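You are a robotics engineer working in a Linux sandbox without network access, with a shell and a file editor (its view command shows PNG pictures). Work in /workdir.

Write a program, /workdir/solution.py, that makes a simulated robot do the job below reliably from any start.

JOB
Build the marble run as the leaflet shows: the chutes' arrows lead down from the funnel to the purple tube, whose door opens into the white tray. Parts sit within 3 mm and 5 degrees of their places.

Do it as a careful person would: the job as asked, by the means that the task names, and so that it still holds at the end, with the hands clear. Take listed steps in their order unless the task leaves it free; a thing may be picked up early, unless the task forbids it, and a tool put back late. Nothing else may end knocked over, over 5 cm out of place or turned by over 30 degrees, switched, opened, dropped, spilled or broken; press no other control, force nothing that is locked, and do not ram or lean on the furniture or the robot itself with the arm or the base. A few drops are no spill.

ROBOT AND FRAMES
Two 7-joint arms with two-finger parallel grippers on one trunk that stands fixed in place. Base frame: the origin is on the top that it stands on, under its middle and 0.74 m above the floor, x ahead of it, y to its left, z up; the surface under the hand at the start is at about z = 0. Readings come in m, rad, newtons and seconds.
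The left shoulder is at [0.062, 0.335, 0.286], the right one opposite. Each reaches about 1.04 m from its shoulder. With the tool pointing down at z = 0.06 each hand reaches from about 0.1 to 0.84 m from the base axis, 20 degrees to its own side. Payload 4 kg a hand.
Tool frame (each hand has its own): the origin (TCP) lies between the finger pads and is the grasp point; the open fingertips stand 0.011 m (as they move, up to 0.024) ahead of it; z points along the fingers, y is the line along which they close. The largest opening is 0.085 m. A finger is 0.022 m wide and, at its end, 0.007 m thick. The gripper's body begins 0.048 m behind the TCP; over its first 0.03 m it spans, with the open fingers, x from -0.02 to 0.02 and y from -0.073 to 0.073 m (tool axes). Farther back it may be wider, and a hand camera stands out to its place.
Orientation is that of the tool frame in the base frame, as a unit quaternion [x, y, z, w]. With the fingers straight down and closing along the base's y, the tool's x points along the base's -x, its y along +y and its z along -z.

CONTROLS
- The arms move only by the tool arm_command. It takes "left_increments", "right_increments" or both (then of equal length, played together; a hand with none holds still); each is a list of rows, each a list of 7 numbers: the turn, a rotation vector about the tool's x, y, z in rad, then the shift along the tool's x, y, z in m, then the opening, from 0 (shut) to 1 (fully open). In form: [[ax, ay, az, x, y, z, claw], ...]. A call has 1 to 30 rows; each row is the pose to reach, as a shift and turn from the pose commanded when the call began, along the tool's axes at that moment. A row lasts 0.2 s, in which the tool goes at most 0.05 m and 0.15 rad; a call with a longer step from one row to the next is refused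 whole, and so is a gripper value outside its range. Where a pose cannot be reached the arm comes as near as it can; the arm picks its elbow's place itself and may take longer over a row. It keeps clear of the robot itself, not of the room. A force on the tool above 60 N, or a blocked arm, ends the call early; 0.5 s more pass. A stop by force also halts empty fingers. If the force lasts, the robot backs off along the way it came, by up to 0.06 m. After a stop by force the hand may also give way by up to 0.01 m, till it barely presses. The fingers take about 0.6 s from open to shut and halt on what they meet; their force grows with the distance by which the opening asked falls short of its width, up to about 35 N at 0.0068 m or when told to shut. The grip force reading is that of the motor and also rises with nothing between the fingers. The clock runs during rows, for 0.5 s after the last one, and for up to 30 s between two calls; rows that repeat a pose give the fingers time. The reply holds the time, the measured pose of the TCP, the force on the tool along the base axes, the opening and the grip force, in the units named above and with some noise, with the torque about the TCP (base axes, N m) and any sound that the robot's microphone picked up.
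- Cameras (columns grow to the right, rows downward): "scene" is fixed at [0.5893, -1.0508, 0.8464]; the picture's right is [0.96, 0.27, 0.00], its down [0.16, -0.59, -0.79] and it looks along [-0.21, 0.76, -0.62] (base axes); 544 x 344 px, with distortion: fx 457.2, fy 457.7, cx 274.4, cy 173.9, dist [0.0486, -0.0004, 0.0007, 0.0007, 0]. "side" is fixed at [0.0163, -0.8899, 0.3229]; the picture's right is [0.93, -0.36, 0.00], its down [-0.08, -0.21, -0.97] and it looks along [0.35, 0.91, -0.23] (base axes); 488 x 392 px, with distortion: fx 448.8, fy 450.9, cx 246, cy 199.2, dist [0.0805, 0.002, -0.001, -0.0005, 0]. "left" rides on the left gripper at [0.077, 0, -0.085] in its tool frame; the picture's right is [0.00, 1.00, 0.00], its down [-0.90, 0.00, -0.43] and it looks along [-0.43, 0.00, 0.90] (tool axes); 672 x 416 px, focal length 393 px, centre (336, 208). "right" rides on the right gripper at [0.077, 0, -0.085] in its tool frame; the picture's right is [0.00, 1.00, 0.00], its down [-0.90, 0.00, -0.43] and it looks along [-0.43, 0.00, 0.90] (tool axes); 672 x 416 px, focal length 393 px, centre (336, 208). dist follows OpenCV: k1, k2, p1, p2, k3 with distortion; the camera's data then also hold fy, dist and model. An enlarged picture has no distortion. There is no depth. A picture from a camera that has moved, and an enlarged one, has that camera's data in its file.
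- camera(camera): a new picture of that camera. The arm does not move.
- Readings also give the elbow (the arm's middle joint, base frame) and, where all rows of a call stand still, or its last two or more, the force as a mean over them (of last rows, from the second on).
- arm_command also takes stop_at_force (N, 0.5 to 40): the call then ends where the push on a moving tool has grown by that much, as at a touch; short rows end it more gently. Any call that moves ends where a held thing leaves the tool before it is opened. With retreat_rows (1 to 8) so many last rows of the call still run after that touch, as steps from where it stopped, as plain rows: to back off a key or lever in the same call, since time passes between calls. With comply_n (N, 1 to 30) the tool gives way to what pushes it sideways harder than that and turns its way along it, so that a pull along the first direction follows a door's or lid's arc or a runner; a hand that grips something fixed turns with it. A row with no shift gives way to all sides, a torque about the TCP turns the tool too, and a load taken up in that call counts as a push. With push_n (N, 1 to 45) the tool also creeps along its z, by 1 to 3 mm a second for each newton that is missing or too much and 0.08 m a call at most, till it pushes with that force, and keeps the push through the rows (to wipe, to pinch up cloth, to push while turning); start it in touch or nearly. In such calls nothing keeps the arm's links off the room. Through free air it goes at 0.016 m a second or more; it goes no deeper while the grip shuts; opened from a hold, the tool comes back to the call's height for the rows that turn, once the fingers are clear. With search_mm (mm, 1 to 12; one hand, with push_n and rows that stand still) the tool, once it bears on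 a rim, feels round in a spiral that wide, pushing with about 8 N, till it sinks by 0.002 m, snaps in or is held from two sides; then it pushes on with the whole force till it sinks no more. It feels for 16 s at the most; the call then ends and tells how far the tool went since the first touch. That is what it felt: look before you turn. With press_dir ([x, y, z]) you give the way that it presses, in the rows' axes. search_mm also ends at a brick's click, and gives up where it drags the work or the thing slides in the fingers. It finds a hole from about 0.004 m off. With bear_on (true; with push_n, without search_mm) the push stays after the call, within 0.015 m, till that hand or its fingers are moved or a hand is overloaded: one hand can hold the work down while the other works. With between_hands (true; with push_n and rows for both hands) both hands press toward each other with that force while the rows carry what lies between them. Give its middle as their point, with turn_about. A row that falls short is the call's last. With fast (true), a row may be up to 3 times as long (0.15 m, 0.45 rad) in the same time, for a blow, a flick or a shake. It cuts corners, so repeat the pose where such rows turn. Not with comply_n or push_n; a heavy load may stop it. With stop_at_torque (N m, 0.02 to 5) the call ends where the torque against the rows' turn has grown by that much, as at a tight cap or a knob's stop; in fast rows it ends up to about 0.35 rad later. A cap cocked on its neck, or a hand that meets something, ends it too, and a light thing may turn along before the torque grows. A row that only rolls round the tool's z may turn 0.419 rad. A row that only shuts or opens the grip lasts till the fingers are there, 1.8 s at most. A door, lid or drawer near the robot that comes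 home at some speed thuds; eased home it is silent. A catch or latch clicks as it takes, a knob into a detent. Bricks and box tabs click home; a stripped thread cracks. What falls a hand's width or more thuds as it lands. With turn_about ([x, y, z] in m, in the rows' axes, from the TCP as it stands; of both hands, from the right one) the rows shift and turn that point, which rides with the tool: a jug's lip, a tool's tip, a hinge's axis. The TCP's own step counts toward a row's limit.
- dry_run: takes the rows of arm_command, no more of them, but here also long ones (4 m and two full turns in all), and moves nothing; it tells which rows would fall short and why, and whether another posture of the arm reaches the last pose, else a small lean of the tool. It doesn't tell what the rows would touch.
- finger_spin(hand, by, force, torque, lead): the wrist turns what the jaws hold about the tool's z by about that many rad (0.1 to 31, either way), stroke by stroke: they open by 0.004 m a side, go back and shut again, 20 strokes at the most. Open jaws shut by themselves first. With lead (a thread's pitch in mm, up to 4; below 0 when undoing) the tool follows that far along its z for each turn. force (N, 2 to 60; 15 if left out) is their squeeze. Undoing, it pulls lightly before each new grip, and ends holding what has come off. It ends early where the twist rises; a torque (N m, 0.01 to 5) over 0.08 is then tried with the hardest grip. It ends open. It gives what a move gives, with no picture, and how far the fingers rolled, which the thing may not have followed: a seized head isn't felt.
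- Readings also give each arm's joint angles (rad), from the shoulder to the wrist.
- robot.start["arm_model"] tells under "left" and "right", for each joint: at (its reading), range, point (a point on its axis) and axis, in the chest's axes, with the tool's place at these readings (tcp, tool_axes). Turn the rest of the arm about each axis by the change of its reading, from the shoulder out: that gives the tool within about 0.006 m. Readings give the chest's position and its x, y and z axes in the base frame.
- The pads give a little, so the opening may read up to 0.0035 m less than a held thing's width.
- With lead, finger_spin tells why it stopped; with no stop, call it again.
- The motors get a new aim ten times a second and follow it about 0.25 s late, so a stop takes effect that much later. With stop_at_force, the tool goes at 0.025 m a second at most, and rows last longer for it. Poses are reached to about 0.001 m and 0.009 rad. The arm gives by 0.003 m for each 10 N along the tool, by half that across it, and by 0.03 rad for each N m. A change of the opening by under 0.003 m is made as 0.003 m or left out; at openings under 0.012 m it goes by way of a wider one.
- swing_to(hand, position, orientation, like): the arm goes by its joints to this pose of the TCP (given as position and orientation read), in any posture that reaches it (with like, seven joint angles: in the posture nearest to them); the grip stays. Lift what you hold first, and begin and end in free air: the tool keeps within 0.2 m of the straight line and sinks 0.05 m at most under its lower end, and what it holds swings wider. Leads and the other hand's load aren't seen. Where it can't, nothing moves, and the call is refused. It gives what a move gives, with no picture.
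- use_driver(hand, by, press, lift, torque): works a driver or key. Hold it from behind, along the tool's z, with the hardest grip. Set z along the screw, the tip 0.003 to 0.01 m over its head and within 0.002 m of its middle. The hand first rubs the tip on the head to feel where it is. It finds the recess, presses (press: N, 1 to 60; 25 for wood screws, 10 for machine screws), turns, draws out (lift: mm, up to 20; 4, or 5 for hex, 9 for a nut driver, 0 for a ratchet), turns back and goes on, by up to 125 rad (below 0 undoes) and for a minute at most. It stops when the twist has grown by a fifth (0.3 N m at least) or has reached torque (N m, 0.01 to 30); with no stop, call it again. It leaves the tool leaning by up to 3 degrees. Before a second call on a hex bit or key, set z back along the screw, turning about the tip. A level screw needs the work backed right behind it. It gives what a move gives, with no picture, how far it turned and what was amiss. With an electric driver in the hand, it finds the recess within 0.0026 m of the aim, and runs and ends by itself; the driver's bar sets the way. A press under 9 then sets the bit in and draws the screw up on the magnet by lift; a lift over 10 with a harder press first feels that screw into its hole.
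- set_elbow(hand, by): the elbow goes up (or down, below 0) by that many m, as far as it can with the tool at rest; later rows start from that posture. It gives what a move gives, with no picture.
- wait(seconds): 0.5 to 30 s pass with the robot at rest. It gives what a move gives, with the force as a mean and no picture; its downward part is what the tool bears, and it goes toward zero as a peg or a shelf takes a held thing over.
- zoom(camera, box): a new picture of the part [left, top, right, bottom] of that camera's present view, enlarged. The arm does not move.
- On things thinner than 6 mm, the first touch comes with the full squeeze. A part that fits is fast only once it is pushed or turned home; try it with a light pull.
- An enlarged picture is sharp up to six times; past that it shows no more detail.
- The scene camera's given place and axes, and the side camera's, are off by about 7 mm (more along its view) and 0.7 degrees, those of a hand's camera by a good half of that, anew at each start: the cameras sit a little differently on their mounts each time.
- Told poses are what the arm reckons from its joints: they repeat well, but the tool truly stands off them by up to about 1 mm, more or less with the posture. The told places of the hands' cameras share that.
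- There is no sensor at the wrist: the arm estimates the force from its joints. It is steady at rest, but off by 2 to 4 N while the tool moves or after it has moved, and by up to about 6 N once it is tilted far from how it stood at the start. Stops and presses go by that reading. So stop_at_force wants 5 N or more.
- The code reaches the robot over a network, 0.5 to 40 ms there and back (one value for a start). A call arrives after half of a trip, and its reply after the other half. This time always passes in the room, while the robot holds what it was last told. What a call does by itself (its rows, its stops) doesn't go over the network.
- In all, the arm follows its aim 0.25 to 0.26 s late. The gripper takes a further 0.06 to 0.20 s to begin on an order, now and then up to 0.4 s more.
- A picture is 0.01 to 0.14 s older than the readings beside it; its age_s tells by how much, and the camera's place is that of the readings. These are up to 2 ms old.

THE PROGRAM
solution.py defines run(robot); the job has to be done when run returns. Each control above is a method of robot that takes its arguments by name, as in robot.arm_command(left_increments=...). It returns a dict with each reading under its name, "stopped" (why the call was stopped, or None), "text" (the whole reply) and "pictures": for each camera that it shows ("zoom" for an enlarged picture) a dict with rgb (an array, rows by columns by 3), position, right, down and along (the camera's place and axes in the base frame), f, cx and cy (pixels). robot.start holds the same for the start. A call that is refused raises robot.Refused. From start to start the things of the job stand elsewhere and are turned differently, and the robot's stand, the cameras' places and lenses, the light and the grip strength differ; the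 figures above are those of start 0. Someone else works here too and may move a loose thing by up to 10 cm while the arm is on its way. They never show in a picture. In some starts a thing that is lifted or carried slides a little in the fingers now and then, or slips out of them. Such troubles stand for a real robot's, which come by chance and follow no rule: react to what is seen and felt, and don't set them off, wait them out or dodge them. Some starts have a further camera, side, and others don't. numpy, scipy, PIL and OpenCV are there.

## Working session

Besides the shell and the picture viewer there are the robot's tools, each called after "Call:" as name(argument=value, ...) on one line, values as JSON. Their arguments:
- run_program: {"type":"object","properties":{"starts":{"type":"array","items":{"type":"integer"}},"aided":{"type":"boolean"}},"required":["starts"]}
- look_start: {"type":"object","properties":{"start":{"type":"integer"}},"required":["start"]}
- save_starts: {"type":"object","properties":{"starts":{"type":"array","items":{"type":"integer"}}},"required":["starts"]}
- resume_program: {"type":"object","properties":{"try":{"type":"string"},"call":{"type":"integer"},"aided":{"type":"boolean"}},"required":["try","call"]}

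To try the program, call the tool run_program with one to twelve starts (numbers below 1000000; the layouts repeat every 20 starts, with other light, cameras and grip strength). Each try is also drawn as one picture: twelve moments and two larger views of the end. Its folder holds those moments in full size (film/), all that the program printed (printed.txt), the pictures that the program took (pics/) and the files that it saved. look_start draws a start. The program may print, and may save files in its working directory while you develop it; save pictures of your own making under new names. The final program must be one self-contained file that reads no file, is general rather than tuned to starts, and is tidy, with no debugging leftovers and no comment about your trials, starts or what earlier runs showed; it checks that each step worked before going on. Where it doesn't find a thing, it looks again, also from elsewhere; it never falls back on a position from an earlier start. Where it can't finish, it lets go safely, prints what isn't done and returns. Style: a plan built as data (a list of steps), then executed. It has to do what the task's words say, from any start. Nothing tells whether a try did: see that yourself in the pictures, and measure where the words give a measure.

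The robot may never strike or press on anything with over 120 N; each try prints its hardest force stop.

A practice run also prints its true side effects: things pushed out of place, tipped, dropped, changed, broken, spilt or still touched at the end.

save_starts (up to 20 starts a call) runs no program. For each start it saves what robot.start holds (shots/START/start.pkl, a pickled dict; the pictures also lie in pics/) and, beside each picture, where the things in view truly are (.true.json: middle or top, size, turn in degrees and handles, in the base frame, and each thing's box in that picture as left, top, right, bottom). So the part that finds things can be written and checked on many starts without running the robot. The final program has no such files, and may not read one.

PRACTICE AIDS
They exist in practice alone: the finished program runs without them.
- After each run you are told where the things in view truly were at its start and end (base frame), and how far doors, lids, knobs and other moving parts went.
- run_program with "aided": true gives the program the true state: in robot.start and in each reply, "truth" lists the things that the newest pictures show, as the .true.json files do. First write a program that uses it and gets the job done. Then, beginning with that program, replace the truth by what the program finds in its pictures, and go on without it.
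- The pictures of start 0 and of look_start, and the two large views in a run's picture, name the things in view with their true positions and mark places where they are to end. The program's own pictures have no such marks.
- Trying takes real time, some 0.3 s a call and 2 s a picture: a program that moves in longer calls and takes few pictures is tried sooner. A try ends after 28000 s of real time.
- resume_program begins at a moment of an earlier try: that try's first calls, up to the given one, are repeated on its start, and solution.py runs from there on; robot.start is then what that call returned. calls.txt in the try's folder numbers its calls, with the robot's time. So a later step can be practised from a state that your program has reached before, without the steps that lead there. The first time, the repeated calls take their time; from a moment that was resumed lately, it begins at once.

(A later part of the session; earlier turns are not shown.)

```bash
cd /workdir && cat src/c_vision.py src/d_arm.py
```

```text
# ---------------------------------------------------------------------------- pictures

CAMERA = pose(np.column_stack([Y, turn(Y, -0.4445) @ -X, turn(Y, -0.4445) @ Z]), (0.0768, 0, -0.0848))
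WIDEST = 0.085
TABLE_TINT = np.array([0.83, 1.0, 0.86], np.float32)
# Ranges of hue in degrees and of saturation, after the picture is balanced on the table.
COLOURS = {
    "yellow": [(39, 60, 0.58, 1), (32, 60, 0.78, 1)],
    "orange": [(12, 29, 0.68, 1), (12, 23, 0.4, 1)],
    "red": [(352, 371, 0.4, 1)],
    "pink": [(312, 351, 0.22, 0.72)],
    "purple": [(245, 295, 0.18, 1)],
    "blue": [(200, 240, 0.35, 1)],
    "teal": [(157, 196, 0.45, 1)],
    "green": [(115, 152, 0.36, 1)],
    "wooden": [(24, 42, 0.3, 0.68)],
    "table": [(105, 165, 0.1, 0.32), (80, 105, 0.17, 0.32)],
}


def fingertip(opening):
    """How far the fingertips stand ahead of the tool's origin."""
    return 0.0245 - 0.0135 * (opening / WIDEST) ** 3


def gripper_boxes(opening):
    """The fingers, their links, the gripper's body and what is mounted on it, in tool axes."""
    half, tip = opening / 2, fingertip(opening)
    finger = np.array([[(-0.011, half, tip - 0.038), (0.011, half + 0.0075, tip)],
                       [(-0.0075, half, tip - 0.04), (0.0075, half + 0.0135, tip - 0.006)],
                       [(-0.0135, half, tip - 0.055), (0.0135, half + 0.018, tip - 0.036)],
                       [(-0.0135, half, tip - 0.075), (0.0135, half + 0.035, tip - 0.043)],
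                       [(-0.02, 0, -0.102), (0.02, 0.07, -0.042)]])
    body = [[(-0.056, -0.014, -0.12), (-0.03, 0.014, -0.082)],
            [(0.04, -0.015, -0.125), (0.102, 0.015, -0.078)],
            [(-0.039, -0.039, -0.31), (0.039, 0.039, -0.1)],
            [(0.03, -0.047, -0.165), (0.082, 0.047, -0.137)]]
    return np.vstack([finger, np.sort(finger * (1, -1, 1), 1), body])


def balance(picture):
    """Gains that take a camera's colour cast away. The commonest tint in front of the robot is the table's."""
    shot = Shot(picture)
    places = grid(np.arange(0.1, 0.45, 0.005), np.arange(-0.35, 0.35, 0.005), [0]).reshape(-1, 3)
    colours = sample(shot.rgb, shot.project(places[shot.sees(places)])[None])[0] + 0.5
    tints = colours / colours[:, 1:2]
    for _ in range(4):
        apart = length(tints - np.median(tints, 0))
        tints = tints[apart <= np.percentile(apart, 80)]
    return TABLE_TINT / np.median(tints, 0)


class Shot:
    """A picture of a hand camera, with the camera's corrected pose."""

    def __init__(self, picture, mount=np.eye(4), gains=1.0, opening=WIDEST):
        axes = Rotation.from_matrix(np.column_stack([picture[k] for k in ("right", "down", "along")]))
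        self.told = pose(axes.as_matrix(), picture["position"])
        self.focal = float(picture["f"])
        self.centre = np.array([picture["cx"], picture["cy"]]) - 0.5
        self.rgb = cv2.GaussianBlur(picture["rgb"].astype(np.float32) * np.float32(gains), (0, 0), 0.8)
        self.size = self.rgb.shape[:2]
        self.hsv = cv2.cvtColor(self.rgb, cv2.COLOR_RGB2HSV)
        self.opening, self.masks = opening, {}
        self.remount(mount)

    def remount(self, mount):
        self.pose = self.told @ mount
        self.eye = self.pose[:3, 3]
        self.tool = self.told @ inverse(CAMERA)
        self.fingers = gripper_boxes(self.opening)[:10] + np.array([[-1, 0, -1], [1, 0, 1]]) * 1.5 * MM
        hidden = self.fill([apply(self.tool, grid(*box.T).reshape(-1, 3)) for box in self.fingers])
        self.clear = ~grown(hidden, 3)

    def around(self, point, radius):
        """The part of the picture that shows everything within the radius of the point."""
        middle, half = self.project(point), 1.35 * radius * self.scale(point) + 8
        size = np.array(self.size[::-1])
        left, top = np.clip(middle - half, 0, size - 8).astype(int)
        right, bottom = np.clip(middle + half, 8, size).astype(int)
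        part = copy.copy(self)
        part.rgb, part.hsv, part.clear = (v[top:bottom, left:right] for v in (self.rgb, self.hsv, self.clear))
        part.centre, part.size, part.masks = self.centre - (left, top), part.clear.shape, {}
        return part

    def project(self, points):
        local = (points - self.eye) @ self.pose[:3, :3]
        return self.centre + self.focal * local[..., :2] / np.maximum(local[..., 2:], 0.005)

    def rays(self, pixels):
        flat = (np.asarray(pixels, float) - self.centre) / self.focal
        return unit(np.concatenate([flat, np.ones_like(flat[..., :1])], -1)) @ self.pose[:3, :3].T

    def on_level(self, pixels, z):
        rays = self.rays(pixels)
        return self.eye + rays * (z - self.eye[2]) / np.minimum(rays[..., 2:], -0.01)

    def scale(self, point):
        """Pixels per metre at that point."""
        return self.focal / max((point - self.eye) @ self.pose[:3, 2], 0.02)

    def fill(self, pieces):
        mask = np.zeros(self.size, np.uint8)
        for piece in pieces:
            outline = np.clip(self.project(piece) * 8, -1e5, 1e5).round().astype(np.int32)
            cv2.fillConvexPoly(mask, cv2.convexHull(outline), 1, shift=3)
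        return mask > 0

    def silhouette(self, body):
        pieces = body.shape.pieces
        if body.form == "chute":
            pieces = pieces[:4] + [CHUTE.lines.reshape(-1, 3)]
        return self.fill([apply(body.pose, piece) for piece in pieces])

    def mask(self, colour):
        if colour not in self.masks:
            hue, saturation, value = np.moveaxis(self.hsv, -1, 0)
            found = np.zeros(self.size, bool)
            for h0, h1, s0, s1 in COLOURS[colour]:
                found |= ((hue - h0) % 360 <= h1 - h0) & (saturation >= s0) & (saturation <= s1)
            self.masks[colour] = found & (value > 35 if colour == "table" else saturation * value > 9)
        return self.masks[colour]

    def sees(self, points):
        """Whether the points are in the picture and not behind the fingers."""
        pixels, back = self.project(points), inverse(self.tool)
        result = ((pixels > 2) & (pixels < np.array(self.size[::-1]) - 3)).all(-1)
        for box in self.fingers:
            result &= np.greater(*box_crossing(apply(back, points), apply(back, self.eye), *box))
        return result


def lookup(image, pixels, outside=0):
    column, row = np.moveaxis(np.rint(pixels).astype(int), -1, 0)
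    inside = (column >= 0) & (column < image.shape[1]) & (row >= 0) & (row < image.shape[0])
    return np.where(inside, image[row * inside, column * inside], outside)


def sample(image, pixels):
    return cv2.remap(image, np.ascontiguousarray(pixels, np.float32), None, cv2.INTER_LINEAR,
                     borderMode=cv2.BORDER_REPLICATE)


def grown(mask, radius):
    """The mask grown by so many pixels, or shrunk if the radius is negative."""
    disc = cv2.getStructuringElement(cv2.MORPH_ELLIPSE, (2 * max(1, round(abs(radius))) + 1,) * 2)
    return (cv2.dilate if radius > 0 else cv2.erode)(mask.astype(np.uint8), disc) > 0


# ---------------------------------------------------------------------------- fitting shapes to pictures

Fit = namedtuple("Fit", "body support")


def freedom(shifts=(), turns=()):
    """The ways in which a pose may be off, each as long as it may be off."""
    return np.array([[*v, 0, 0, 0] for v in shifts] + [[0, 0, 0, *v] for v in turns], float)


def visible_edges(shot, body, others):
    points, tangents = body.shape.edges(apply(inverse(body.pose), shot.eye))
    points, tangents = apply(body.pose, points), tangents @ body.pose[:3, :3].T
    keep = shot.sees(points) & ~body.hides(points, shot.eye)
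    for other in others:
        keep[keep] = ~other.hides(points[keep], shot.eye, 0.5 * MM)
    points, tangents = points[keep], tangents[keep]
    pixels = shot.project(points)
    along = unit(shot.project(points + tangents * 1e-4) - pixels)
    return points, pixels, along[:, ::-1] * (1, -1)


def flow(shot, points, pivot, ways):
    """How the points move in the picture for each of the ways."""
    motion = ways[:, None, :3] + np.cross(ways[:, None, 3:], points - pivot)
    return (shot.project(points + 0.01 * motion) - shot.project(points)) * 100


def displaced(body, twist):
    return body.moved(shifted(about(body.middle, turn(twist[3:], 1)), twist[:3]))


def edge_field(shot, colour):
    """Edges of that colour as complex numbers: strength up to 1, and twice the direction."""
    across, down = (cv2.Sobel(shot.rgb, cv2.CV_32F, i, 1 - i) / 8 for i in (1, 0))
    xx, yy, xy = (across * across).sum(2), (down * down).sum(2), (across * down).sum(2)
    field = np.dstack([xx - yy, 2 * xy]) / (xx + yy + (2 + 0.04 * shot.hsv[..., 2]) ** 2)[..., None]
    return field * grown(shot.mask(colour), 12 if colour == "wooden" else 3)[..., None]


def search(shot, body, ways, others):
    """The pose within the ways whose edges best lie on the picture's, from coarse to fine."""
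    shot = shot.around(body.middle, body.shape.reach + length(np.abs(ways[:, :3]).sum(0)))
    points, pixels, normals = (v[::1 + len(v) // 200] for v in visible_edges(shot, body, others))
    if len(points) < 20:
        return body
    field = edge_field(shot, body.colour)
    motion = flow(shot, points, body.middle, ways)
    _, spans, modes = np.linalg.svd((motion * normals).sum(2).T / np.sqrt(len(points)), full_matrices=False)
    direction = np.conj((normals @ (1, 1j)) ** 2)
    finest = max(1.0, 0.35 * MM * shot.scale(body.middle))
    blur = max(finest, spans.max() / 6)
    dice = np.random.default_rng(0)
    trials = np.vstack([np.zeros(len(ways)), dice.uniform(-1, 1, (250 * len(ways), len(ways)))])

    def ranked(trials):
        scores = (lookup(soft, pixels + np.tensordot(trials, motion, 1)) * direction).real.sum(1)
        return trials[np.argsort(-scores)]

    for _ in range(5):
        soft = cv2.GaussianBlur(field, (0, 0), blur) @ np.array([1, 1j], np.complex64)
        best = ranked(trials)[:10]
        scatter = dice.normal(size=(20 * len(ways), 10, len(ways))) * np.minimum(blur / spans, 0.4)
        trials = np.clip(np.vstack([best, *(best + 0.8 * scatter @ modes)]), -1.1, 1.1)
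        blur = max(finest, blur * 0.55)
    return displaced(body, best[0] @ ways)


def nearest_edges(shot, body, ways, others):
    """For each edge point: how far off the picture's edge is, its strength, and what the ways do to it."""
    points, pixels, normals = visible_edges(shot, body, others)
    if not len(points):
        return np.zeros((0, 2 + len(ways)))
    slack = max(1.2, 0.4 * MM * shot.scale(body.middle))
    offsets = np.linspace(-2.5, 2.5, 31)
    lines = pixels[:, None] + slack * offsets[:, None] * normals[:, None]
    along = normals[:, ::-1] * (1, -1)
    step = sum(sign * sample(shot.rgb, lines + (sign * 0.8 * normals + aside * along)[:, None])
               for sign in (-1, 1) for aside in (-1.5, 0, 1.5))
    strength = length(step) / 3 / (4 + 0.06 * lookup(shot.hsv[..., 2], pixels))[:, None]
    before, here, after = strength[:, :-2], strength[:, 1:-1], strength[:, 2:]
    peaks = here * (here >= before) * (here > after)
    at = (np.arange(len(points)), np.argmax(peaks * np.exp(-offsets[1:-1] ** 2 / 3), 1))
    bend = np.minimum(before[at] - 2 * here[at] + after[at], -1e-6)
    miss = offsets[1:-1][at[1]] + np.clip((before[at] - after[at]) / bend, -1, 1) / 12
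    slopes = (flow(shot, points, body.middle, ways) * normals).sum(2).T / slack
    return np.column_stack([miss, peaks[at], slopes])


def refine(shot, body, ways, others=()):
    """Least squares on the nearest edges. The support is the share of edges that were found."""
    support, total = 0.0, np.zeros(len(ways))
    for _ in range(3):
        edges = nearest_edges(shot, body, ways, others)
        if len(edges) < 20:
            return Fit(body, 0.0)
        miss, strength, slopes = edges[:, 0], edges[:, 1], edges[:, 2:]
        change = np.zeros(len(ways))
        for _ in range(6):
            weights = strength ** 2 / (strength ** 2 + 1.5) / (8 + 32 * (miss - slopes @ change) ** 2)
            change = np.linalg.solve((slopes.T * weights) @ slopes + np.eye(len(ways)),
                                     (slopes.T * weights) @ miss - total)
        body, total = displaced(body, change @ ways), total + change
        support = np.mean((strength > 0.55) & (np.abs(miss - slopes @ change) < 1))
    return Fit(body, float(support))


def fit(shot, body, ways, others=()):
    return refine(shot, search(shot, body, ways, others), ways, others)


def best_of(fits):
    return max(fits, key=lambda found: found.support)


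# ---------------------------------------------------------------------------- the arms

UPPER_ARM, FOREARM, HAND = 0.4208, 0.3143, 0.3095
JOINT_LOW = np.array([-3.05, -0.45, -3.05, 0.25, -1.9, 0.2, -3.05])
JOINT_HIGH = np.array([3.05, 2.2, 3.05, 2.53, 1.9, 2.04, 3.05])
DOWN = np.diag([1.0, -1.0, -1.0])
ROW_TIME, ROW_TURN, MOST_ROWS = 0.2, 0.13, 30


class Trouble(Exception):
    """Something did not go as planned."""


def pointing(yaw, tilt=0.0):
    """Tool axes with the camera on the side that yaw heads for. Tilt raises that side."""
    return turn(Z, yaw) @ turn(Y, -tilt) @ DOWN


@functools.lru_cache
def gripper_points(opening):
    return np.vstack([grid(*(np.linspace(a, b, min(5, 2 + int((b - a) / 0.009))) for a, b in box.T)).reshape(-1, 3)
                      for box in gripper_boxes(opening)])


class Arm:
    def __init__(self, robot, side):
        self.robot, self.side = robot, side
        self.sign = 1 if side == "left" else -1
        self.shoulder = np.add(robot.start["chest position"], (0.06, 0.33 * self.sign, 0))
        self.mount, self.gains, self.claw = np.eye(4), None, 1.0
        self.load, self.load_width = None, 0.0  # the part in the hand, in tool axes
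        self.read(robot.start)

    @property
    def holding(self):
        return self.load is not None and abs(self.width - self.load_width) < 0.0045

    @property
    def carried(self):
        return [self.load.moved(self.pose)] if self.load else []

    def call(self, control, **arguments):
        try:
            return getattr(self.robot, control)(**arguments)
        except self.robot.Refused as refusal:
            raise Trouble(f"{control} was refused: {refusal}") from refusal

    def read(self, reply):
        def reading(name):
            return np.array(reply[f"{self.side}_{name}"])
        self.pose = pose(Rotation.from_quat(reading("orientation")).as_matrix(), reading("position"))
        self.joints, self.width = reading("joint angles"), float(reading("gripper_width"))
        self.force = reading("mean force" if f"{self.side}_mean force" in reply else "force")
        return reply.get("stopped")

    def wrist(self, tools):
        return tools[..., :3, 3] - HAND * tools[..., :3, 2] - self.shoulder

    def posture(self, tools):
        """The joint angles for these tool poses with the elbow at its highest."""
        wrist = self.wrist(tools)
        way, out = np.arctan2(wrist[..., 1], wrist[..., 0]), length(wrist[..., :2])
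        cosine = (length(wrist) ** 2 - UPPER_ARM ** 2 - FOREARM ** 2) / (2 * UPPER_ARM * FOREARM)
        bend = np.arccos(np.clip(cosine, -1, 1))
        lean = np.arctan2(out, wrist[..., 2]) - np.arctan2(np.sin(bend), UPPER_ARM / FOREARM + np.cos(bend))
        level = unit(wrist * (1, 1, 0))
        forearm = np.sin(lean + bend)[..., None] * level + np.cos(lean + bend)[..., None] * Z
        hinge = np.cross(Z, level)
        rest = np.stack([np.cross(hinge, forearm), hinge, forearm], -2) @ tools[..., :3, :3]
        return np.stack([-self.sign * way, lean, 0 * way, bend,
                         self.sign * np.arctan2(rest[..., 1, 2], rest[..., 0, 2]),
                         np.arccos(np.clip(rest[..., 2, 2], -1, 1)),
                         self.sign * np.arctan2(-rest[..., 2, 1], rest[..., 2, 0])], -1)

    def leeway(self, tools):
        """How far the joints stay from the ends of their working ranges."""
        joints = self.posture(tools)
        return np.minimum(joints - JOINT_LOW, JOINT_HIGH - joints).min(-1)

    def polar(self, tool):
        """A pose as the wrist's heading and distance, the tool's height, its roll and its lean."""
        wrist, pointer = self.wrist(tool), tool[:3, 2]
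        lean = unit(np.cross(-Z, pointer)) * angle_between(-Z, pointer)
        yaw = heading(turn(lean, -1) @ tool[:3, 0])
        return np.r_[heading(wrist), length(wrist[:2]), tool[2, 3], wrap(yaw - heading(wrist)), turn(Z, -yaw) @ lean]

    def arc(self, target, turning):
        """Poses on the way round the shoulder to the target. The hand turns within the given shares of the way."""
        shares = np.tile(np.linspace(0, 1, 25)[:, None], 7)
        shares[:, 3:] = np.interp(shares[:, 3:], turning, (0, 1))
        tools = []
        for way, out, height, roll, *lean in (1 - shares) * self.polar(self.pose) + shares * self.polar(target):
            axes = turn(Z, way + roll) @ turn(lean, 1) @ DOWN
            place = self.shoulder + turn(Z, way) @ X * out + HAND * axes[:, 2]
            tools.append(pose(axes, (*place[:2], height)))
        return np.array(tools)

    def command(self, tools, **options):
        rows = [[*rotation_vector(step).tolist(), *step[:3, 3].tolist(), self.claw]
                for step in inverse(self.pose) @ np.array(tools)]
        return self.read(self.call("arm_command", **{f"{self.side}_increments": rows}, **options))

    def move(self, *targets, speed=0.2, rest=0, **options):
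        """Goes through the targets. Returns why it stopped early, or None."""
        way = np.array([self.pose, *targets])
        turns = Rotation.from_matrix(way[:, :3, :3])
        rows = np.maximum(length(np.diff(way[:, :3, 3], axis=0)) / (speed * ROW_TIME),
                          (turns[:-1].inv() * turns[1:]).magnitude() / ROW_TURN)
        marks = np.r_[0, np.cumsum(rows + 1e-6)]
        times = np.linspace(0, marks[-1], int(np.ceil(marks[-1])) + 1)[1:]
        places = np.stack([np.interp(times, marks, way[:, i, 3]) for i in range(3)], 1)
        tools = [pose(*both) for both in zip(Slerp(marks, turns)(times).as_matrix(), places)]
        while tools:
            rolled = np.abs(self.posture(np.array(tools))[:, 6] - self.posture(self.pose)[6]) > 1.7
            count = min(MOST_ROWS - rest, np.argmax(np.r_[rolled, True]) + 1)
            part, tools = tools[:count], tools[count:]
            stopped = self.command(part + part[-1:] * (0 if tools else rest), **options)
            if stopped:
                return stopped
            if tools:
                self.raise_elbow()
        return None

    def swing(self, tool):
        self.read(self.call("swing_to", hand=self.side, position=tool[:3, 3].tolist(),
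                            orientation=Rotation.from_matrix(tool[:3, :3]).as_quat().tolist(),
                            like=self.posture(tool).tolist()))

    def raise_elbow(self):
        """Rows let the elbow wander sideways; this puts it back."""
        with contextlib.suppress(Trouble):
            if abs(self.joints[4] - self.posture(self.pose)[4]) > 0.2:
                self.read(self.call("set_elbow", hand=self.side, by=0.15))
            if abs(self.joints[2]) > 0.8:
                self.swing(self.pose)

    def grip(self, opening):
        self.claw = float(np.clip(opening / WIDEST, 0, 1))
        self.command([self.pose] * 2)

    def look(self, at=None):
        """A picture of the hand's camera, enlarged on the given points if there are any."""
        if at is None:
            picture = self.call("camera", camera=self.side)["pictures"][self.side]
        else:
            lens = self.robot.start["pictures"][self.side]
            size = np.array(lens["rgb"].shape[1::-1])
            local = apply(inverse(self.pose @ CAMERA @ self.mount), at)
            pixels = np.clip(size / 2 + lens["f"] * local[:, :2] / np.maximum(local[:, 2:], 0.01), 0, size)
            half = size / 2 * max((np.ptp(pixels, axis=0) / size).max(), 0.2)
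            middle = np.clip((pixels.min(0) + pixels.max(0)) / 2, half, size - half)
            box = np.r_[middle - half, middle + half].round().astype(int).tolist()
            picture = self.call("zoom", camera=self.side, box=box)["pictures"]["zoom"]
        if self.gains is None:
            self.gains = balance(picture)
        return Shot(picture, self.mount, self.gains, self.width)
```

```bash
cd /workdir && cat src/e_find.py src/f_bench.py
```

```text
# ---------------------------------------------------------------------------- finding things

# The turns about its x at which a part can rest on a flat top.
RESTS = {"tube": (0, np.pi / 2, np.pi), "roof": (0, 1.13, np.pi / 2, 2.33),
         "funnel": (0, 1.06, np.pi / 2, np.pi), "chute": (0, np.pi / 2, -np.pi / 2, np.pi)}
YAWS = np.linspace(-np.pi, np.pi, 24, endpoint=False)
PART_COLOURS = sorted({step.kind.split()[0] for step in PLAN})
# Mark goes up to 1, turned tells that the arrow or door was seen, detail is in pixels a mm.
Sighting = namedtuple("Sighting", "body mark turned detail")


def resting(kind, roll, yaw, place):
    """A part that rests on the level of the place, with its middle over it."""
    body = Body(kind, pose(turn(Z, yaw) @ turn(X, roll)))
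    foot = (*body.middle[:2], apply(body.pose, body.shape.corners)[:, 2].min())
    return body.moved(pose(place=np.subtract(place, foot)))


def ground_under(point, base):
    on_plate = (np.abs(apply(inverse(base.pose), point)[:2]) < PLATE_HALF).all()
    return np.array([*point[:2], PLATE_TOP if on_plate else 0.0])


def find_plate(shots):
    """The pose of the base to a few mm, from a map of where the table looks wooden; or None."""
    cell = 0.004
    places = grid(np.arange(-0.05, 0.75, cell), np.arange(-0.6, 0.6, cell), [PLATE_TOP])[:, :, 0]
    votes = np.array([lookup((1.0 * shot.mask("wooden") - shot.mask("table")) * shot.clear, shot.project(places))
                      for shot in shots])
    wood = (votes.sum(0) / np.maximum(np.abs(votes).sum(0), 1)).astype(np.float32)
    around = grid(*[np.arange(-38, 39) * cell] * 2, [0])[:, :, 0]
    best = (0.45, None)
    for yaw in np.arange(0, np.pi, 0.04):
        beyond = (np.abs(around @ turn(Z, yaw))[..., :2] - PLATE_HALF).max(-1)
        pattern = np.clip(-beyond / cell, -1, 1) * (beyond < 0.016)
        scores = cv2.filter2D(wood, -1, pattern / np.abs(pattern).sum(), borderType=cv2.BORDER_CONSTANT)
        if scores.max() > best[0]:
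            best = scores.max(), pose(turn(Z, yaw), places.reshape(-1, 3)[scores.argmax()] * (1, 1, 0))
    return best[1]


def agreement(shot, body, coloured):
    """Near 1 where the colour fills the body's outline and ends there."""
    inside = shot.silhouette(body)
    pixel = MM * shot.scale(body.middle)
    border = grown(inside, 2 + 3 * pixel) & ~grown(inside, 1 + 0.5 * pixel) & shot.clear
    inside &= shot.clear
    if not inside.any() or not border.any():
        return 0.0
    covered = np.any([shot.mask(colour) for colour in PART_COLOURS], 0) & ~coloured
    in_view = shot.sees(apply(body.pose, body.shape.corners)).mean()
    return ((coloured + 0.6 * covered)[inside].mean() - coloured[border].mean()) * min(1, 0.3 + in_view)


def door_found(shot, tube):
    """The purple tube turned to where one sees out through its door; or None."""
    mouth = apply(tube.pose, np.vstack([circle(r * MM, TUBE.height, 4 * r) for r in range(2, 15, 2)]))
    mouth = mouth[shot.sees(mouth)]
    hue = lookup(shot.hsv[..., 0], shot.project(mouth))
    bright = lookup(shot.rgb[..., 1], shot.project(mouth)) > 30
    through = bright & (hue > 15) & (hue < 200)
    beyond = mouth + 0.08 * unit(mouth - shot.eye)
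    turned = [tube.spun(yaw) for yaw in np.arange(0, 2 * np.pi, 0.06)]
    open_rays = [~body.hides(beyond, shot.eye, 0) for body in turned]
    overlap = [(rays & through).sum() / ((rays | through).sum() + 12) for rays in open_rays]
    return turned[np.argmax(overlap)] if max(overlap) > 0.4 else None


def arrow_found(shot, chute):
    """The chute turned to where its white arrows point; or None."""
    x, across = grid(np.arange(-30, 31, 2) * MM, np.arange(-7, 8) * MM).reshape(-1, 2).T
    arrow = np.abs(across) < np.where(x < 0.004, 0.0027 * (x > -0.028), (0.028 - x) * 0.32)
    faces = [np.stack([x, across, 0.0142 + SLOPE * x], 1)]
    faces += [np.stack([x, 0 * x + y, 0.0205 + SLOPE * x + across], 1) for y in (-0.013, 0.013)]
    fits = []
    for yaw in (0, np.pi):
        body = chute.spun(yaw)
        eye = unit(apply(inverse(body.pose), shot.eye))
        points = apply(body.pose, np.vstack(faces))
        seen = np.repeat([eye[2] > 0.3, eye[1] < -0.35, eye[1] > 0.35], len(x))
        seen &= shot.sees(points) & ~body.hides(points, shot.eye)
        if seen.sum() < 100:
            return None
        pale = -sample(shot.hsv, shot.project(points[seen])[None])[0, :, 1]
        drawn = np.tile(arrow, 3)[seen]
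        fits.append(Fit(body, unit(pale - pale.mean()) @ unit(drawn - drawn.mean())))
    worse, better = sorted(fits, key=lambda found: found.support)
    return better.body if better.support > max(0.5, worse.support + 0.1) else None


def best_placed(shot, bodies, evidence, blob):
    """Shifts each body to where its outline covers most evidence, and gives the best two."""
    left, top, width, height = cv2.boundingRect(blob.astype(np.uint8))
    ranked = []
    for body in bodies:
        outline = shot.silhouette(body).astype(np.uint8)
        x, y, w, h = cv2.boundingRect(outline)
        if w:
            padded = cv2.copyMakeBorder(evidence, h // 2, h, w // 2, w, cv2.BORDER_CONSTANT)
            scores = cv2.matchTemplate(padded[top:top + height + h, left:left + width + w],
                                       outline[y:y + h, x:x + w].astype(np.float32), cv2.TM_CCORR)
            _, score, _, at = cv2.minMaxLoc(scores)
            pixel = shot.project(body.middle) + at + (left - w // 2 - x, top - h // 2 - y)
            ranked.append(Fit(body.moved(pose(place=shot.on_level(pixel, body.middle[2]) - body.middle)), score))
    return [found.body for found in sorted(ranked, key=lambda found: -found.support)[:2]]


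def colour_patches(shot, colour, built):
    """Where loose things of that colour are, without holes and specks."""
    coloured = ndimage.binary_fill_holes(grown(grown(shot.mask(colour), 2), -2))
    for body in built:
        if body.colour == colour:
            coloured &= ~grown(shot.silhouette(body), min(12, 3 * MM * shot.scale(body.middle)))
    return grown(grown(coloured, -1), 1)


def sight(shot, kind, seed, base, explained):
    """The resting pose that best explains the patch of colour at the seed; or None."""
    colour, form = kind.split()
    coloured = colour_patches(shot, colour, explained) & shot.clear
    labels, count = ndimage.label(coloured)
    if not count:
        return None
    pixels = np.argwhere(coloured)
    blob = labels == labels[tuple(pixels[length(pixels[:, ::-1] - shot.project(seed)).argmin()])]
    ground = shot.mask("table") | shot.silhouette(base)
    if ground[grown(blob, 3 + 6 * MM * shot.scale(seed)) & ~blob].sum() < 0.08 * blob.sum():
        return None
    evidence = (coloured - (0.4 + 0.6 * ground) * (~coloured & ~shot.mask(colour) & shot.clear)).astype(np.float32)
    best = Fit(None, 0.5)
    for roll in RESTS[form]:
        yaws = YAWS[:12] if form == "chute" else YAWS if 0 < roll < np.pi else [0]
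        ways = freedom([X * 0.006, Y * 0.006], [Z * 0.2] if len(yaws) > 1 else [])
        bodies = [resting(kind, roll, yaw, ground_under(seed, base)) for yaw in yaws]
        for body in best_placed(shot, bodies, evidence, blob):
            body, support = best_of(fit(shot, body.spun(spin), ways) for spin in [0, np.pi][:len(body.shape.axes)])
            mark = 0.6 * agreement(shot, body, coloured) + 0.4 * support - 0.03 * (roll != 0)
            best = best_of([best, Fit(body, mark)])
        if best.support > 0.88:
            break
    if best.body is None:
        return None
    turned = arrow_found(shot, best.body) if form == "chute" else \
        door_found(shot, best.body) if best.body.shape is EXIT else best.body
    return Sighting(turned or best.body, best.support, turned is not None, shot.scale(seed) * MM)


def detect(shot, kind, base, built):
    """The loose parts of this kind in the picture, standing or lying."""
    colour, form = kind.split()
    unexplained, result = colour_patches(shot, colour, built) & shot.clear, []
    for _ in range(20):
        labels, count = ndimage.label(unexplained)
        if not count:
            break
        blob = labels == 1 + np.bincount(labels.ravel())[1:].argmax()
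        seed = shot.on_level(np.argwhere(blob).mean(0)[::-1], 0.022)
        pixel = MM * shot.scale(seed)
        if seed[0] > -0.01 and pixel > 0.4 and blob.sum() > (1200 if form == "chute" else 450) * pixel ** 2:
            found = sight(shot.around(seed, SHAPES[form].reach + 0.05), kind, seed, base,
                          built + [other.body for other in result])
            if found:
                result.append(found)
                blob &= grown(shot.silhouette(found.body), 3 * pixel)
        unexplained &= ~blob
    return result


def gone(shot, body):
    """Whether the picture shows bare table or wood where the body was."""
    inside = shot.silhouette(body) & shot.clear
    if not inside.any() or shot.sees(apply(body.pose, body.shape.corners)).mean() < 0.4:
        return False
    bare = (shot.mask("table") | shot.mask("wooden")) & ~colour_patches(shot, body.colour, [])
    return bare[inside].mean() > 0.5


def distinct(sightings):
    """The best sightings first, without those that repeat or overlap a better one."""
    kept = []
    for new in sorted(sightings, key=lambda s: -s.mark - 0.1 * s.turned - 0.12 * np.log(min(s.detail, 2))):
        if all(min(old.body.distance(new.body.middle), new.body.distance(old.body.middle)) > 0.01 for old in kept):
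            kept.append(new)
    return kept


# ---------------------------------------------------------------------------- the table and moving over it

CARRY = 0.115  # clears what stands about on the table
MIDDLE = np.array([0.33, 0.0])  # where both hands reach well
ACROSS = np.arange(-0.8, 0.8, 0.01)
# Views as x, distance to the arm's own side, z and tilt.
SURVEY = [(0.44, 0.26, 0.40, 0.2), (0.42, 0.04, 0.40, 0.3), (0.34, 0.15, 0.36, -0.1)]
WIDER_SURVEY = [(0.40, 0.50, 0.38, 0.2), (0.32, 0.38, 0.34, -0.1), (0.50, 0.14, 0.40, 0.4), (0.28, 0.0, 0.34, 0.0)]
# Views of the sockets as the tool's roll, its height over them and its shift to the side.
CALIBRATION = [(0, 0.2, 0.0), (-1.2, 0.13, -0.06), (-2.4, 0.13, 0.05), (2.4, 0.13, -0.05), (1.2, 0.13, 0.06)]


class Bench:
    """The two arms and what they know about the table."""

    def __init__(self, robot):
        self.robot = robot
        self.arms = [Arm(robot, "left"), Arm(robot, "right")]
        self.room, self.depths = {arm: 0.43 for arm in self.arms}, np.full(len(ACROSS), 0.45)
        self.base, self.done, self.tower_top, self.shots = None, [], 0.0, []
        self.sightings = {step.kind: [] for step in PLAN}

    def other(self, arm):
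        return self.arms[arm is self.arms[0]]

    def goal(self, step):
        ends = np.array([(*SOCKETS[column], SOCKET_TOP - SPIGOT + LEVEL * step.level) for column in step.columns])
        facing = ends[1] - ends[0] if len(ends) == 2 else -Y
        return Body(step.kind, self.base.pose @ pose(turn(Z, heading(facing)), ends.mean(0)))

    @property
    def built(self):
        return [self.goal(step) for step in self.done]

    @property
    def wanted(self):
        held = Counter(arm.load.kind for arm in self.arms if arm.load)
        return Counter(step.kind for step in PLAN if step not in self.done) - held

    def neighbours(self, body):
        """All loose parts but this one."""
        return [other for sightings in self.sightings.values() for other, *_ in sightings
                if other.kind != body.kind or other.distance(body.middle) > 0.01]

    def beside_tower(self, points):
        """Distance from the tower as seen from above."""
        if not self.tower_top:
            return np.ones(points.shape[:-1])
        columns = apply(self.base.pose, BASE.axes)[:, :2]
        return np.min([segment_distance(points[..., :2], *pair)
                       for pair in itertools.combinations(columns, 2)], 0) - TUBE.radius

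    def surroundings(self, points):
        """Distance from the robot's own posts, the leaflet on its stand and the walls."""
        x, y, z = np.moveaxis(points, -1, 0)
        gaps = [np.hypot(np.maximum(x + 0.4 * np.maximum(z - 0.08, 0), 0), y) - 0.055,
                np.minimum(np.interp(y, ACROSS, self.depths) + 0.55 * z, self.depths.min() + 0.17) - x]
        for arm in self.arms:
            gaps += [length(points[..., :2] - arm.shoulder[:2]) - 0.055, self.room[arm] - 0.01 - arm.sign * y]
        return np.min(gaps, 0)

    def clearance(self, points, bodies=()):
        """How near points that come from above get to the surroundings, the base, the tower and the bodies."""
        gaps = np.minimum(self.surroundings(points), 0.03)
        for body in [self.base, *self.built, *bodies]:
            lifted = np.maximum(points, (-1, -1, body.middle[2]))
            near = length(lifted - body.middle) < body.shape.reach + gaps
            if near.any():
                gaps[near] = np.minimum(gaps[near], body.distance(lifted[near]))
        return gaps

    def doubt(self, points):
        """0 for points that were seen in front of bare table, 1 for those only seen in front of something."""
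        free, seen = np.zeros((2,) + points.shape[:-1], bool)
        for shot in self.shots:
            pixels = shot.project(points)
            free |= lookup(shot.mask("table"), pixels, False)
            seen |= lookup(shot.clear, pixels, False)
        free |= (np.abs(apply(inverse(self.base.pose), points)[..., :2]) < PLATE_HALF).all(-1)
        return np.where(free, 0, np.where(seen, 1, 0.1))

    def strain(self, arm, tools):
        """What speaks against the arm being at these poses; infinite where it can't be there."""
        joints, leeway, other = arm.posture(tools), arm.leeway(tools), self.other(arm)
        elbow = arm.sign * arm.shoulder[1] - UPPER_ARM * np.sin(joints[..., 1]) * np.sin(joints[..., 0])
        wrist = arm.shoulder + arm.wrist(tools)
        hand = np.stack([tools[..., :2, 3], wrist[..., :2]])
        column, parked = other.shoulder[:2], self.parking(other)[:2, 3] - (0.03, 0)
        apart = np.min([length(hand - parked) - 0.18,
                        np.maximum(segment_distance(hand, column, parked) - 0.18, 0.56 - wrist[..., 2])], (0, 1))
        apart = np.min([apart, self.surroundings(wrist) - 0.07, self.room[arm] - 0.08 - elbow], 0)
        possible = (leeway > 0.05) & (apart > 0) & (np.abs(joints[..., 0]) < 1.9)
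        costs = [0.6 - 2 * leeway, 0.9 - joints[..., 3], -joints[..., 1], 1 - apart / 0.05]
        return np.where(possible, np.maximum(costs, 0).sum(0), np.inf)

    def parking(self, arm):
        return pose(pointing(0, 0.2), (0.42, arm.sign * min(0.52, self.room[arm] - 0.17), 0.40))

    def parked(self, arm):
        return length((arm.pose - self.parking(arm))[:3, 3]) < 0.01

    def travel(self, arm, target):
        """Parks the other arm, and goes up, over all that is in the way and down to the target."""
        other = self.other(arm)
        if not self.parked(other):
            self.fly(other, self.parking(other))
        self.fly(arm, target)

    def flight(self, arm, target):
        """The clearest of several ways to the target, raised over the table and the tower."""
        points = np.vstack([gripper_points(round(arm.width, 3))]
                           + [apply(inverse(arm.pose) @ body.pose, body.shape.corners) for body in arm.carried])
        flights = []
        for detour, turning in itertools.product((0, 0.4), ((0, 1), (0, 0.5), (0.5, 1), (0.3, 0.7))):
            tools = arm.arc(target, turning)
            tools[:, :2, 3] += detour * np.hanning(len(tools))[:, None] * (MIDDLE - tools[:, :2, 3])
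            swept = np.array([apply(tool, points) for tool in tools])
            floor = np.where(self.beside_tower(swept) < 0.025, max(CARRY, self.tower_top + 0.024), CARRY)
            needed = tools[:, 2, 3] + np.maximum((floor - swept[..., 2]).max(1), 0)
            needed = np.minimum(np.maximum.accumulate(needed), np.maximum.accumulate(needed[::-1])[::-1])
            rise = ndimage.maximum_filter1d(needed, 3) - tools[:, 2, 3]
            tools[:, 2, 3] += rise
            gaps = self.surroundings(swept + rise[:, None, None] * Z).min(1)
            risk = np.maximum(1 - gaps / 0.025, 0) ** 2 + np.maximum(1 - arm.leeway(tools) / 0.1, 0) ** 2
            flights.append((risk.sum() + detour + 0.5 * (1 - np.ptp(turning)), tools))
            if not risk.any():
                break
        return min(flights, key=lambda flight: flight[0])[1]

    def fly(self, arm, target):
        for _ in range(3):
            stopped = arm.move(*self.flight(arm, target), target, rest=1)
            if stopped:
                raise Trouble(f"the {arm.side} arm stopped on its way: {stopped}")
            arm.raise_elbow()
            miss = inverse(arm.pose) @ target
            if length(miss[:3, 3]) < 0.005 and length(rotation_vector(miss)) < 0.04:
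                return
        raise Trouble(f"the {arm.side} arm did not get where it was sent")

    def wake(self):
        """Brings both arms up and into the posture that all later moves start from."""
        for arm in self.arms:
            x, y, _ = arm.pose[:3, 3]
            arm.move(pose(arm.pose[:3, :3], (min(x, 0.44), y, 0.40)))
        for arm in self.arms:
            try:
                arm.swing(self.parking(arm))
            except Trouble:
                arm.raise_elbow()
                self.fly(arm, self.parking(arm))

    def pictures(self, views):
        """Pictures from these views, first with the arm that is already out."""
        for arm in sorted(self.arms, key=self.parked):
            for x, aside, z, tilt in views:
                self.travel(arm, pose(pointing(0, tilt), (x, arm.sign * min(aside, self.room[arm] - 0.17), z)))
                yield arm, arm.look()

    def measure_room(self, shots):
        """How far the bare table reaches to each side, and ahead up to the leaflet."""
        ahead = np.arange(0.05, 0.75, 0.01)
        places = grid(ahead, ACROSS, [0])[:, :, 0]
        bare, seen = np.sum([[lookup(mask & shot.clear, shot.project(places))
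                              for mask in (grown(shot.mask("table"), -2), True)] for shot in shots], 0)
        strips = bare[ahead < 0.55].sum(0) > 5 + 0.2 * seen[ahead < 0.55].sum(0)
        self.room = {arm: (arm.sign * ACROSS[strips]).max(initial=0.43) for arm in self.arms}
        farthest = np.where(bare, ahead[:, None], 0.45).max(0)
        leaflet = np.percentile(farthest[np.abs(ACROSS - 0.05) < 0.35], 25)
        self.depths = np.maximum(ndimage.minimum_filter1d(farthest, 5), leaflet)

    def locate_base(self, shots):
        plate = find_plate(shots)
        if plate is None:
            return False
        ways = freedom([X * 0.014, Y * 0.014, Z * 0.004], [Z * 0.06])
        rankings = []
        for body in (Body("wooden base", plate).spun(yaw) for yaw in (0, np.pi)):
            best_shots = sorted(shots, key=lambda shot: -shot.sees(apply(body.pose, BASE.corners)).mean())[:3]
            tower = [part.moved(body.pose @ inverse(self.base.pose)) for part in self.built]
            fits = [fit(shot, body, ways, tower) for shot in best_shots]
            rankings.append(sorted(fits, key=lambda found: -found.support))
        found = max(rankings, key=lambda fits: sum(support for _, support in fits))[0]
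        if found.support > 0.45:
            self.base = found.body.moved(pose(place=-Z * found.body.pose[2, 3]))
        return found.support > 0.45

    def socket_rays(self, arm):
        """Looks at the sockets from all round. Gives told camera poses, sockets and rays in camera axes."""
        middle = apply(self.base.pose, BASE.axes.mean(0) + Z * SOCKET_TOP)
        outward = unit((middle - arm.shoulder) * (1, 1, 0))
        area = apply(self.base.pose, np.vstack([circle(0.035, SOCKET_TOP, 12) + axis for axis in BASE.axes]))
        for roll, height, aside in CALIBRATION:
            axes = pointing(heading(outward) + roll)
            pushes = np.linspace(-0.12, 0.12, 25)
            tools = np.array([pose(axes, middle + axes @ (0, aside, -height) + outward * push) for push in pushes])
            self.travel(arm, tools[np.argmin(self.strain(arm, tools) + 10 * np.abs(pushes))])
            shot = arm.look(area)
            base = fit(shot, self.base, freedom([X * 0.02, Y * 0.02, Z * 0.01], [Z * 0.06])).body
            for axis in BASE.axes:
                socket = Body("wooden socket", base.pose @ pose(place=axis))
                socket, support = fit(shot, socket, freedom([X * 0.002, Y * 0.002]))
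                if support > 0.6 and shot.sees(apply(socket.pose, SOCKET.corners)).mean() > 0.8:
                    ray = apply(inverse(shot.pose), apply(socket.pose, Z * SOCKET_TOP))
                    yield shot.told, axis + Z * SOCKET_TOP, unit(ray)

    def calibrate(self, arm):
        """Finds how the camera sits on its mount, together with the base's exact place."""
        rays = list(self.socket_rays(arm))

        def unpack(values):
            return (pose(turn(values[3:6], 1), values[:3]),
                    self.base.pose @ pose(turn(Z, values[8]), (*values[6:8], 0)))

        def misses(values):
            mount, base = unpack(values)
            gaps = [np.cross(apply(inverse(told @ mount) @ base, socket), ray) / MM for told, socket, ray in rays]
            return np.concatenate(gaps + [values[:6] * 40, values[6:]])

        solved = least_squares(misses, np.zeros(9), loss="soft_l1", f_scale=0.4)
        if len(rays) < 9 or np.abs(solved.fun[:-9]).max() > 1.5:
            raise Trouble(f"the views of the sockets from the {arm.side} hand do not agree")
        arm.mount, self.base.pose = unpack(solved.x)

    def absorb(self, shot):
        """Updates the loose parts from the picture, and gives those that it shows."""
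        self.shots = self.shots[:6] + self.shots[6:][-9:] + [shot]
        wanted, fresh = self.wanted, []
        for kind, known in self.sightings.items():
            found = detect(shot, kind, self.base, self.built) if wanted[kind] else []
            kept = [old._replace(mark=old.mark - 0.004) for old in known if not gone(shot, old.body)]
            self.sightings[kind] = distinct(found + kept)[:wanted[kind]]
            fresh += found
        return fresh

    def get_bearings(self):
        views = list(self.pictures(SURVEY))
        self.measure_room([shot for _, shot in views])
        if not self.locate_base([shot for _, shot in views]):
            views += self.pictures(WIDER_SURVEY)
            if not self.locate_base([shot for _, shot in views]):
                raise Trouble("the base is not to be seen")
        for arm in self.arms[::-1]:
            self.calibrate(arm)
        for arm, shot in views:
            shot.remount(arm.mount)
            self.absorb(shot)

    def forget(self, body):
        self.sightings[body.kind] = [sighting for sighting in self.sightings[body.kind]
                                     if length(sighting.body.middle - body.middle) > 0.025]

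    def account_for(self, kind):
        """Looks over the table until it is known where all loose parts of this kind are."""
        if len(self.sightings[kind]) >= self.wanted[kind]:
            return
        for _, shot in itertools.chain(self.pictures(SURVEY), self.pictures(WIDER_SURVEY)):
            self.absorb(shot)
            if sum(sighting.mark > 0.68 for sighting in self.sightings[kind]) >= self.wanted[kind]:
                return
        if not self.sightings[kind]:
            raise Trouble(f"no {kind} is to be seen")

    def lookout(self, first, point, yaw):
        """An arm and a pose from which it has a close, slanting view of the point, about from that side."""
        options = grid([0, -0.4, 0.4, -0.9, 0.9, -1.6, 1.6, 3.1], [0, -0.15, 0.15, -0.3, 0.3, -0.5],
                       [0, -0.03, 0.04, 0.08], [0, 0.05, 0.1, 0.16]).reshape(-1, 4)
        spot = np.array([*point[:2], CARRY + 0.025])
        tools = np.array([pose(pointing(yaw + more, tilt), spot + turn(Z, yaw + more) @ (0.03 + ahead, 0, up))
                          for more, tilt, ahead, up in options])
        for arm in (first, self.other(first)):
            costs = np.abs(options) @ (1, 2, 10, 8) + self.strain(arm, tools)
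            for index in np.argsort(costs)[:np.isfinite(costs).sum()]:
                if self.clearance(apply(tools[index], gripper_points(WIDEST))).min() > 0.018:
                    return arm, tools[index]
        raise Trouble("no hand can get a close look at the part")
```

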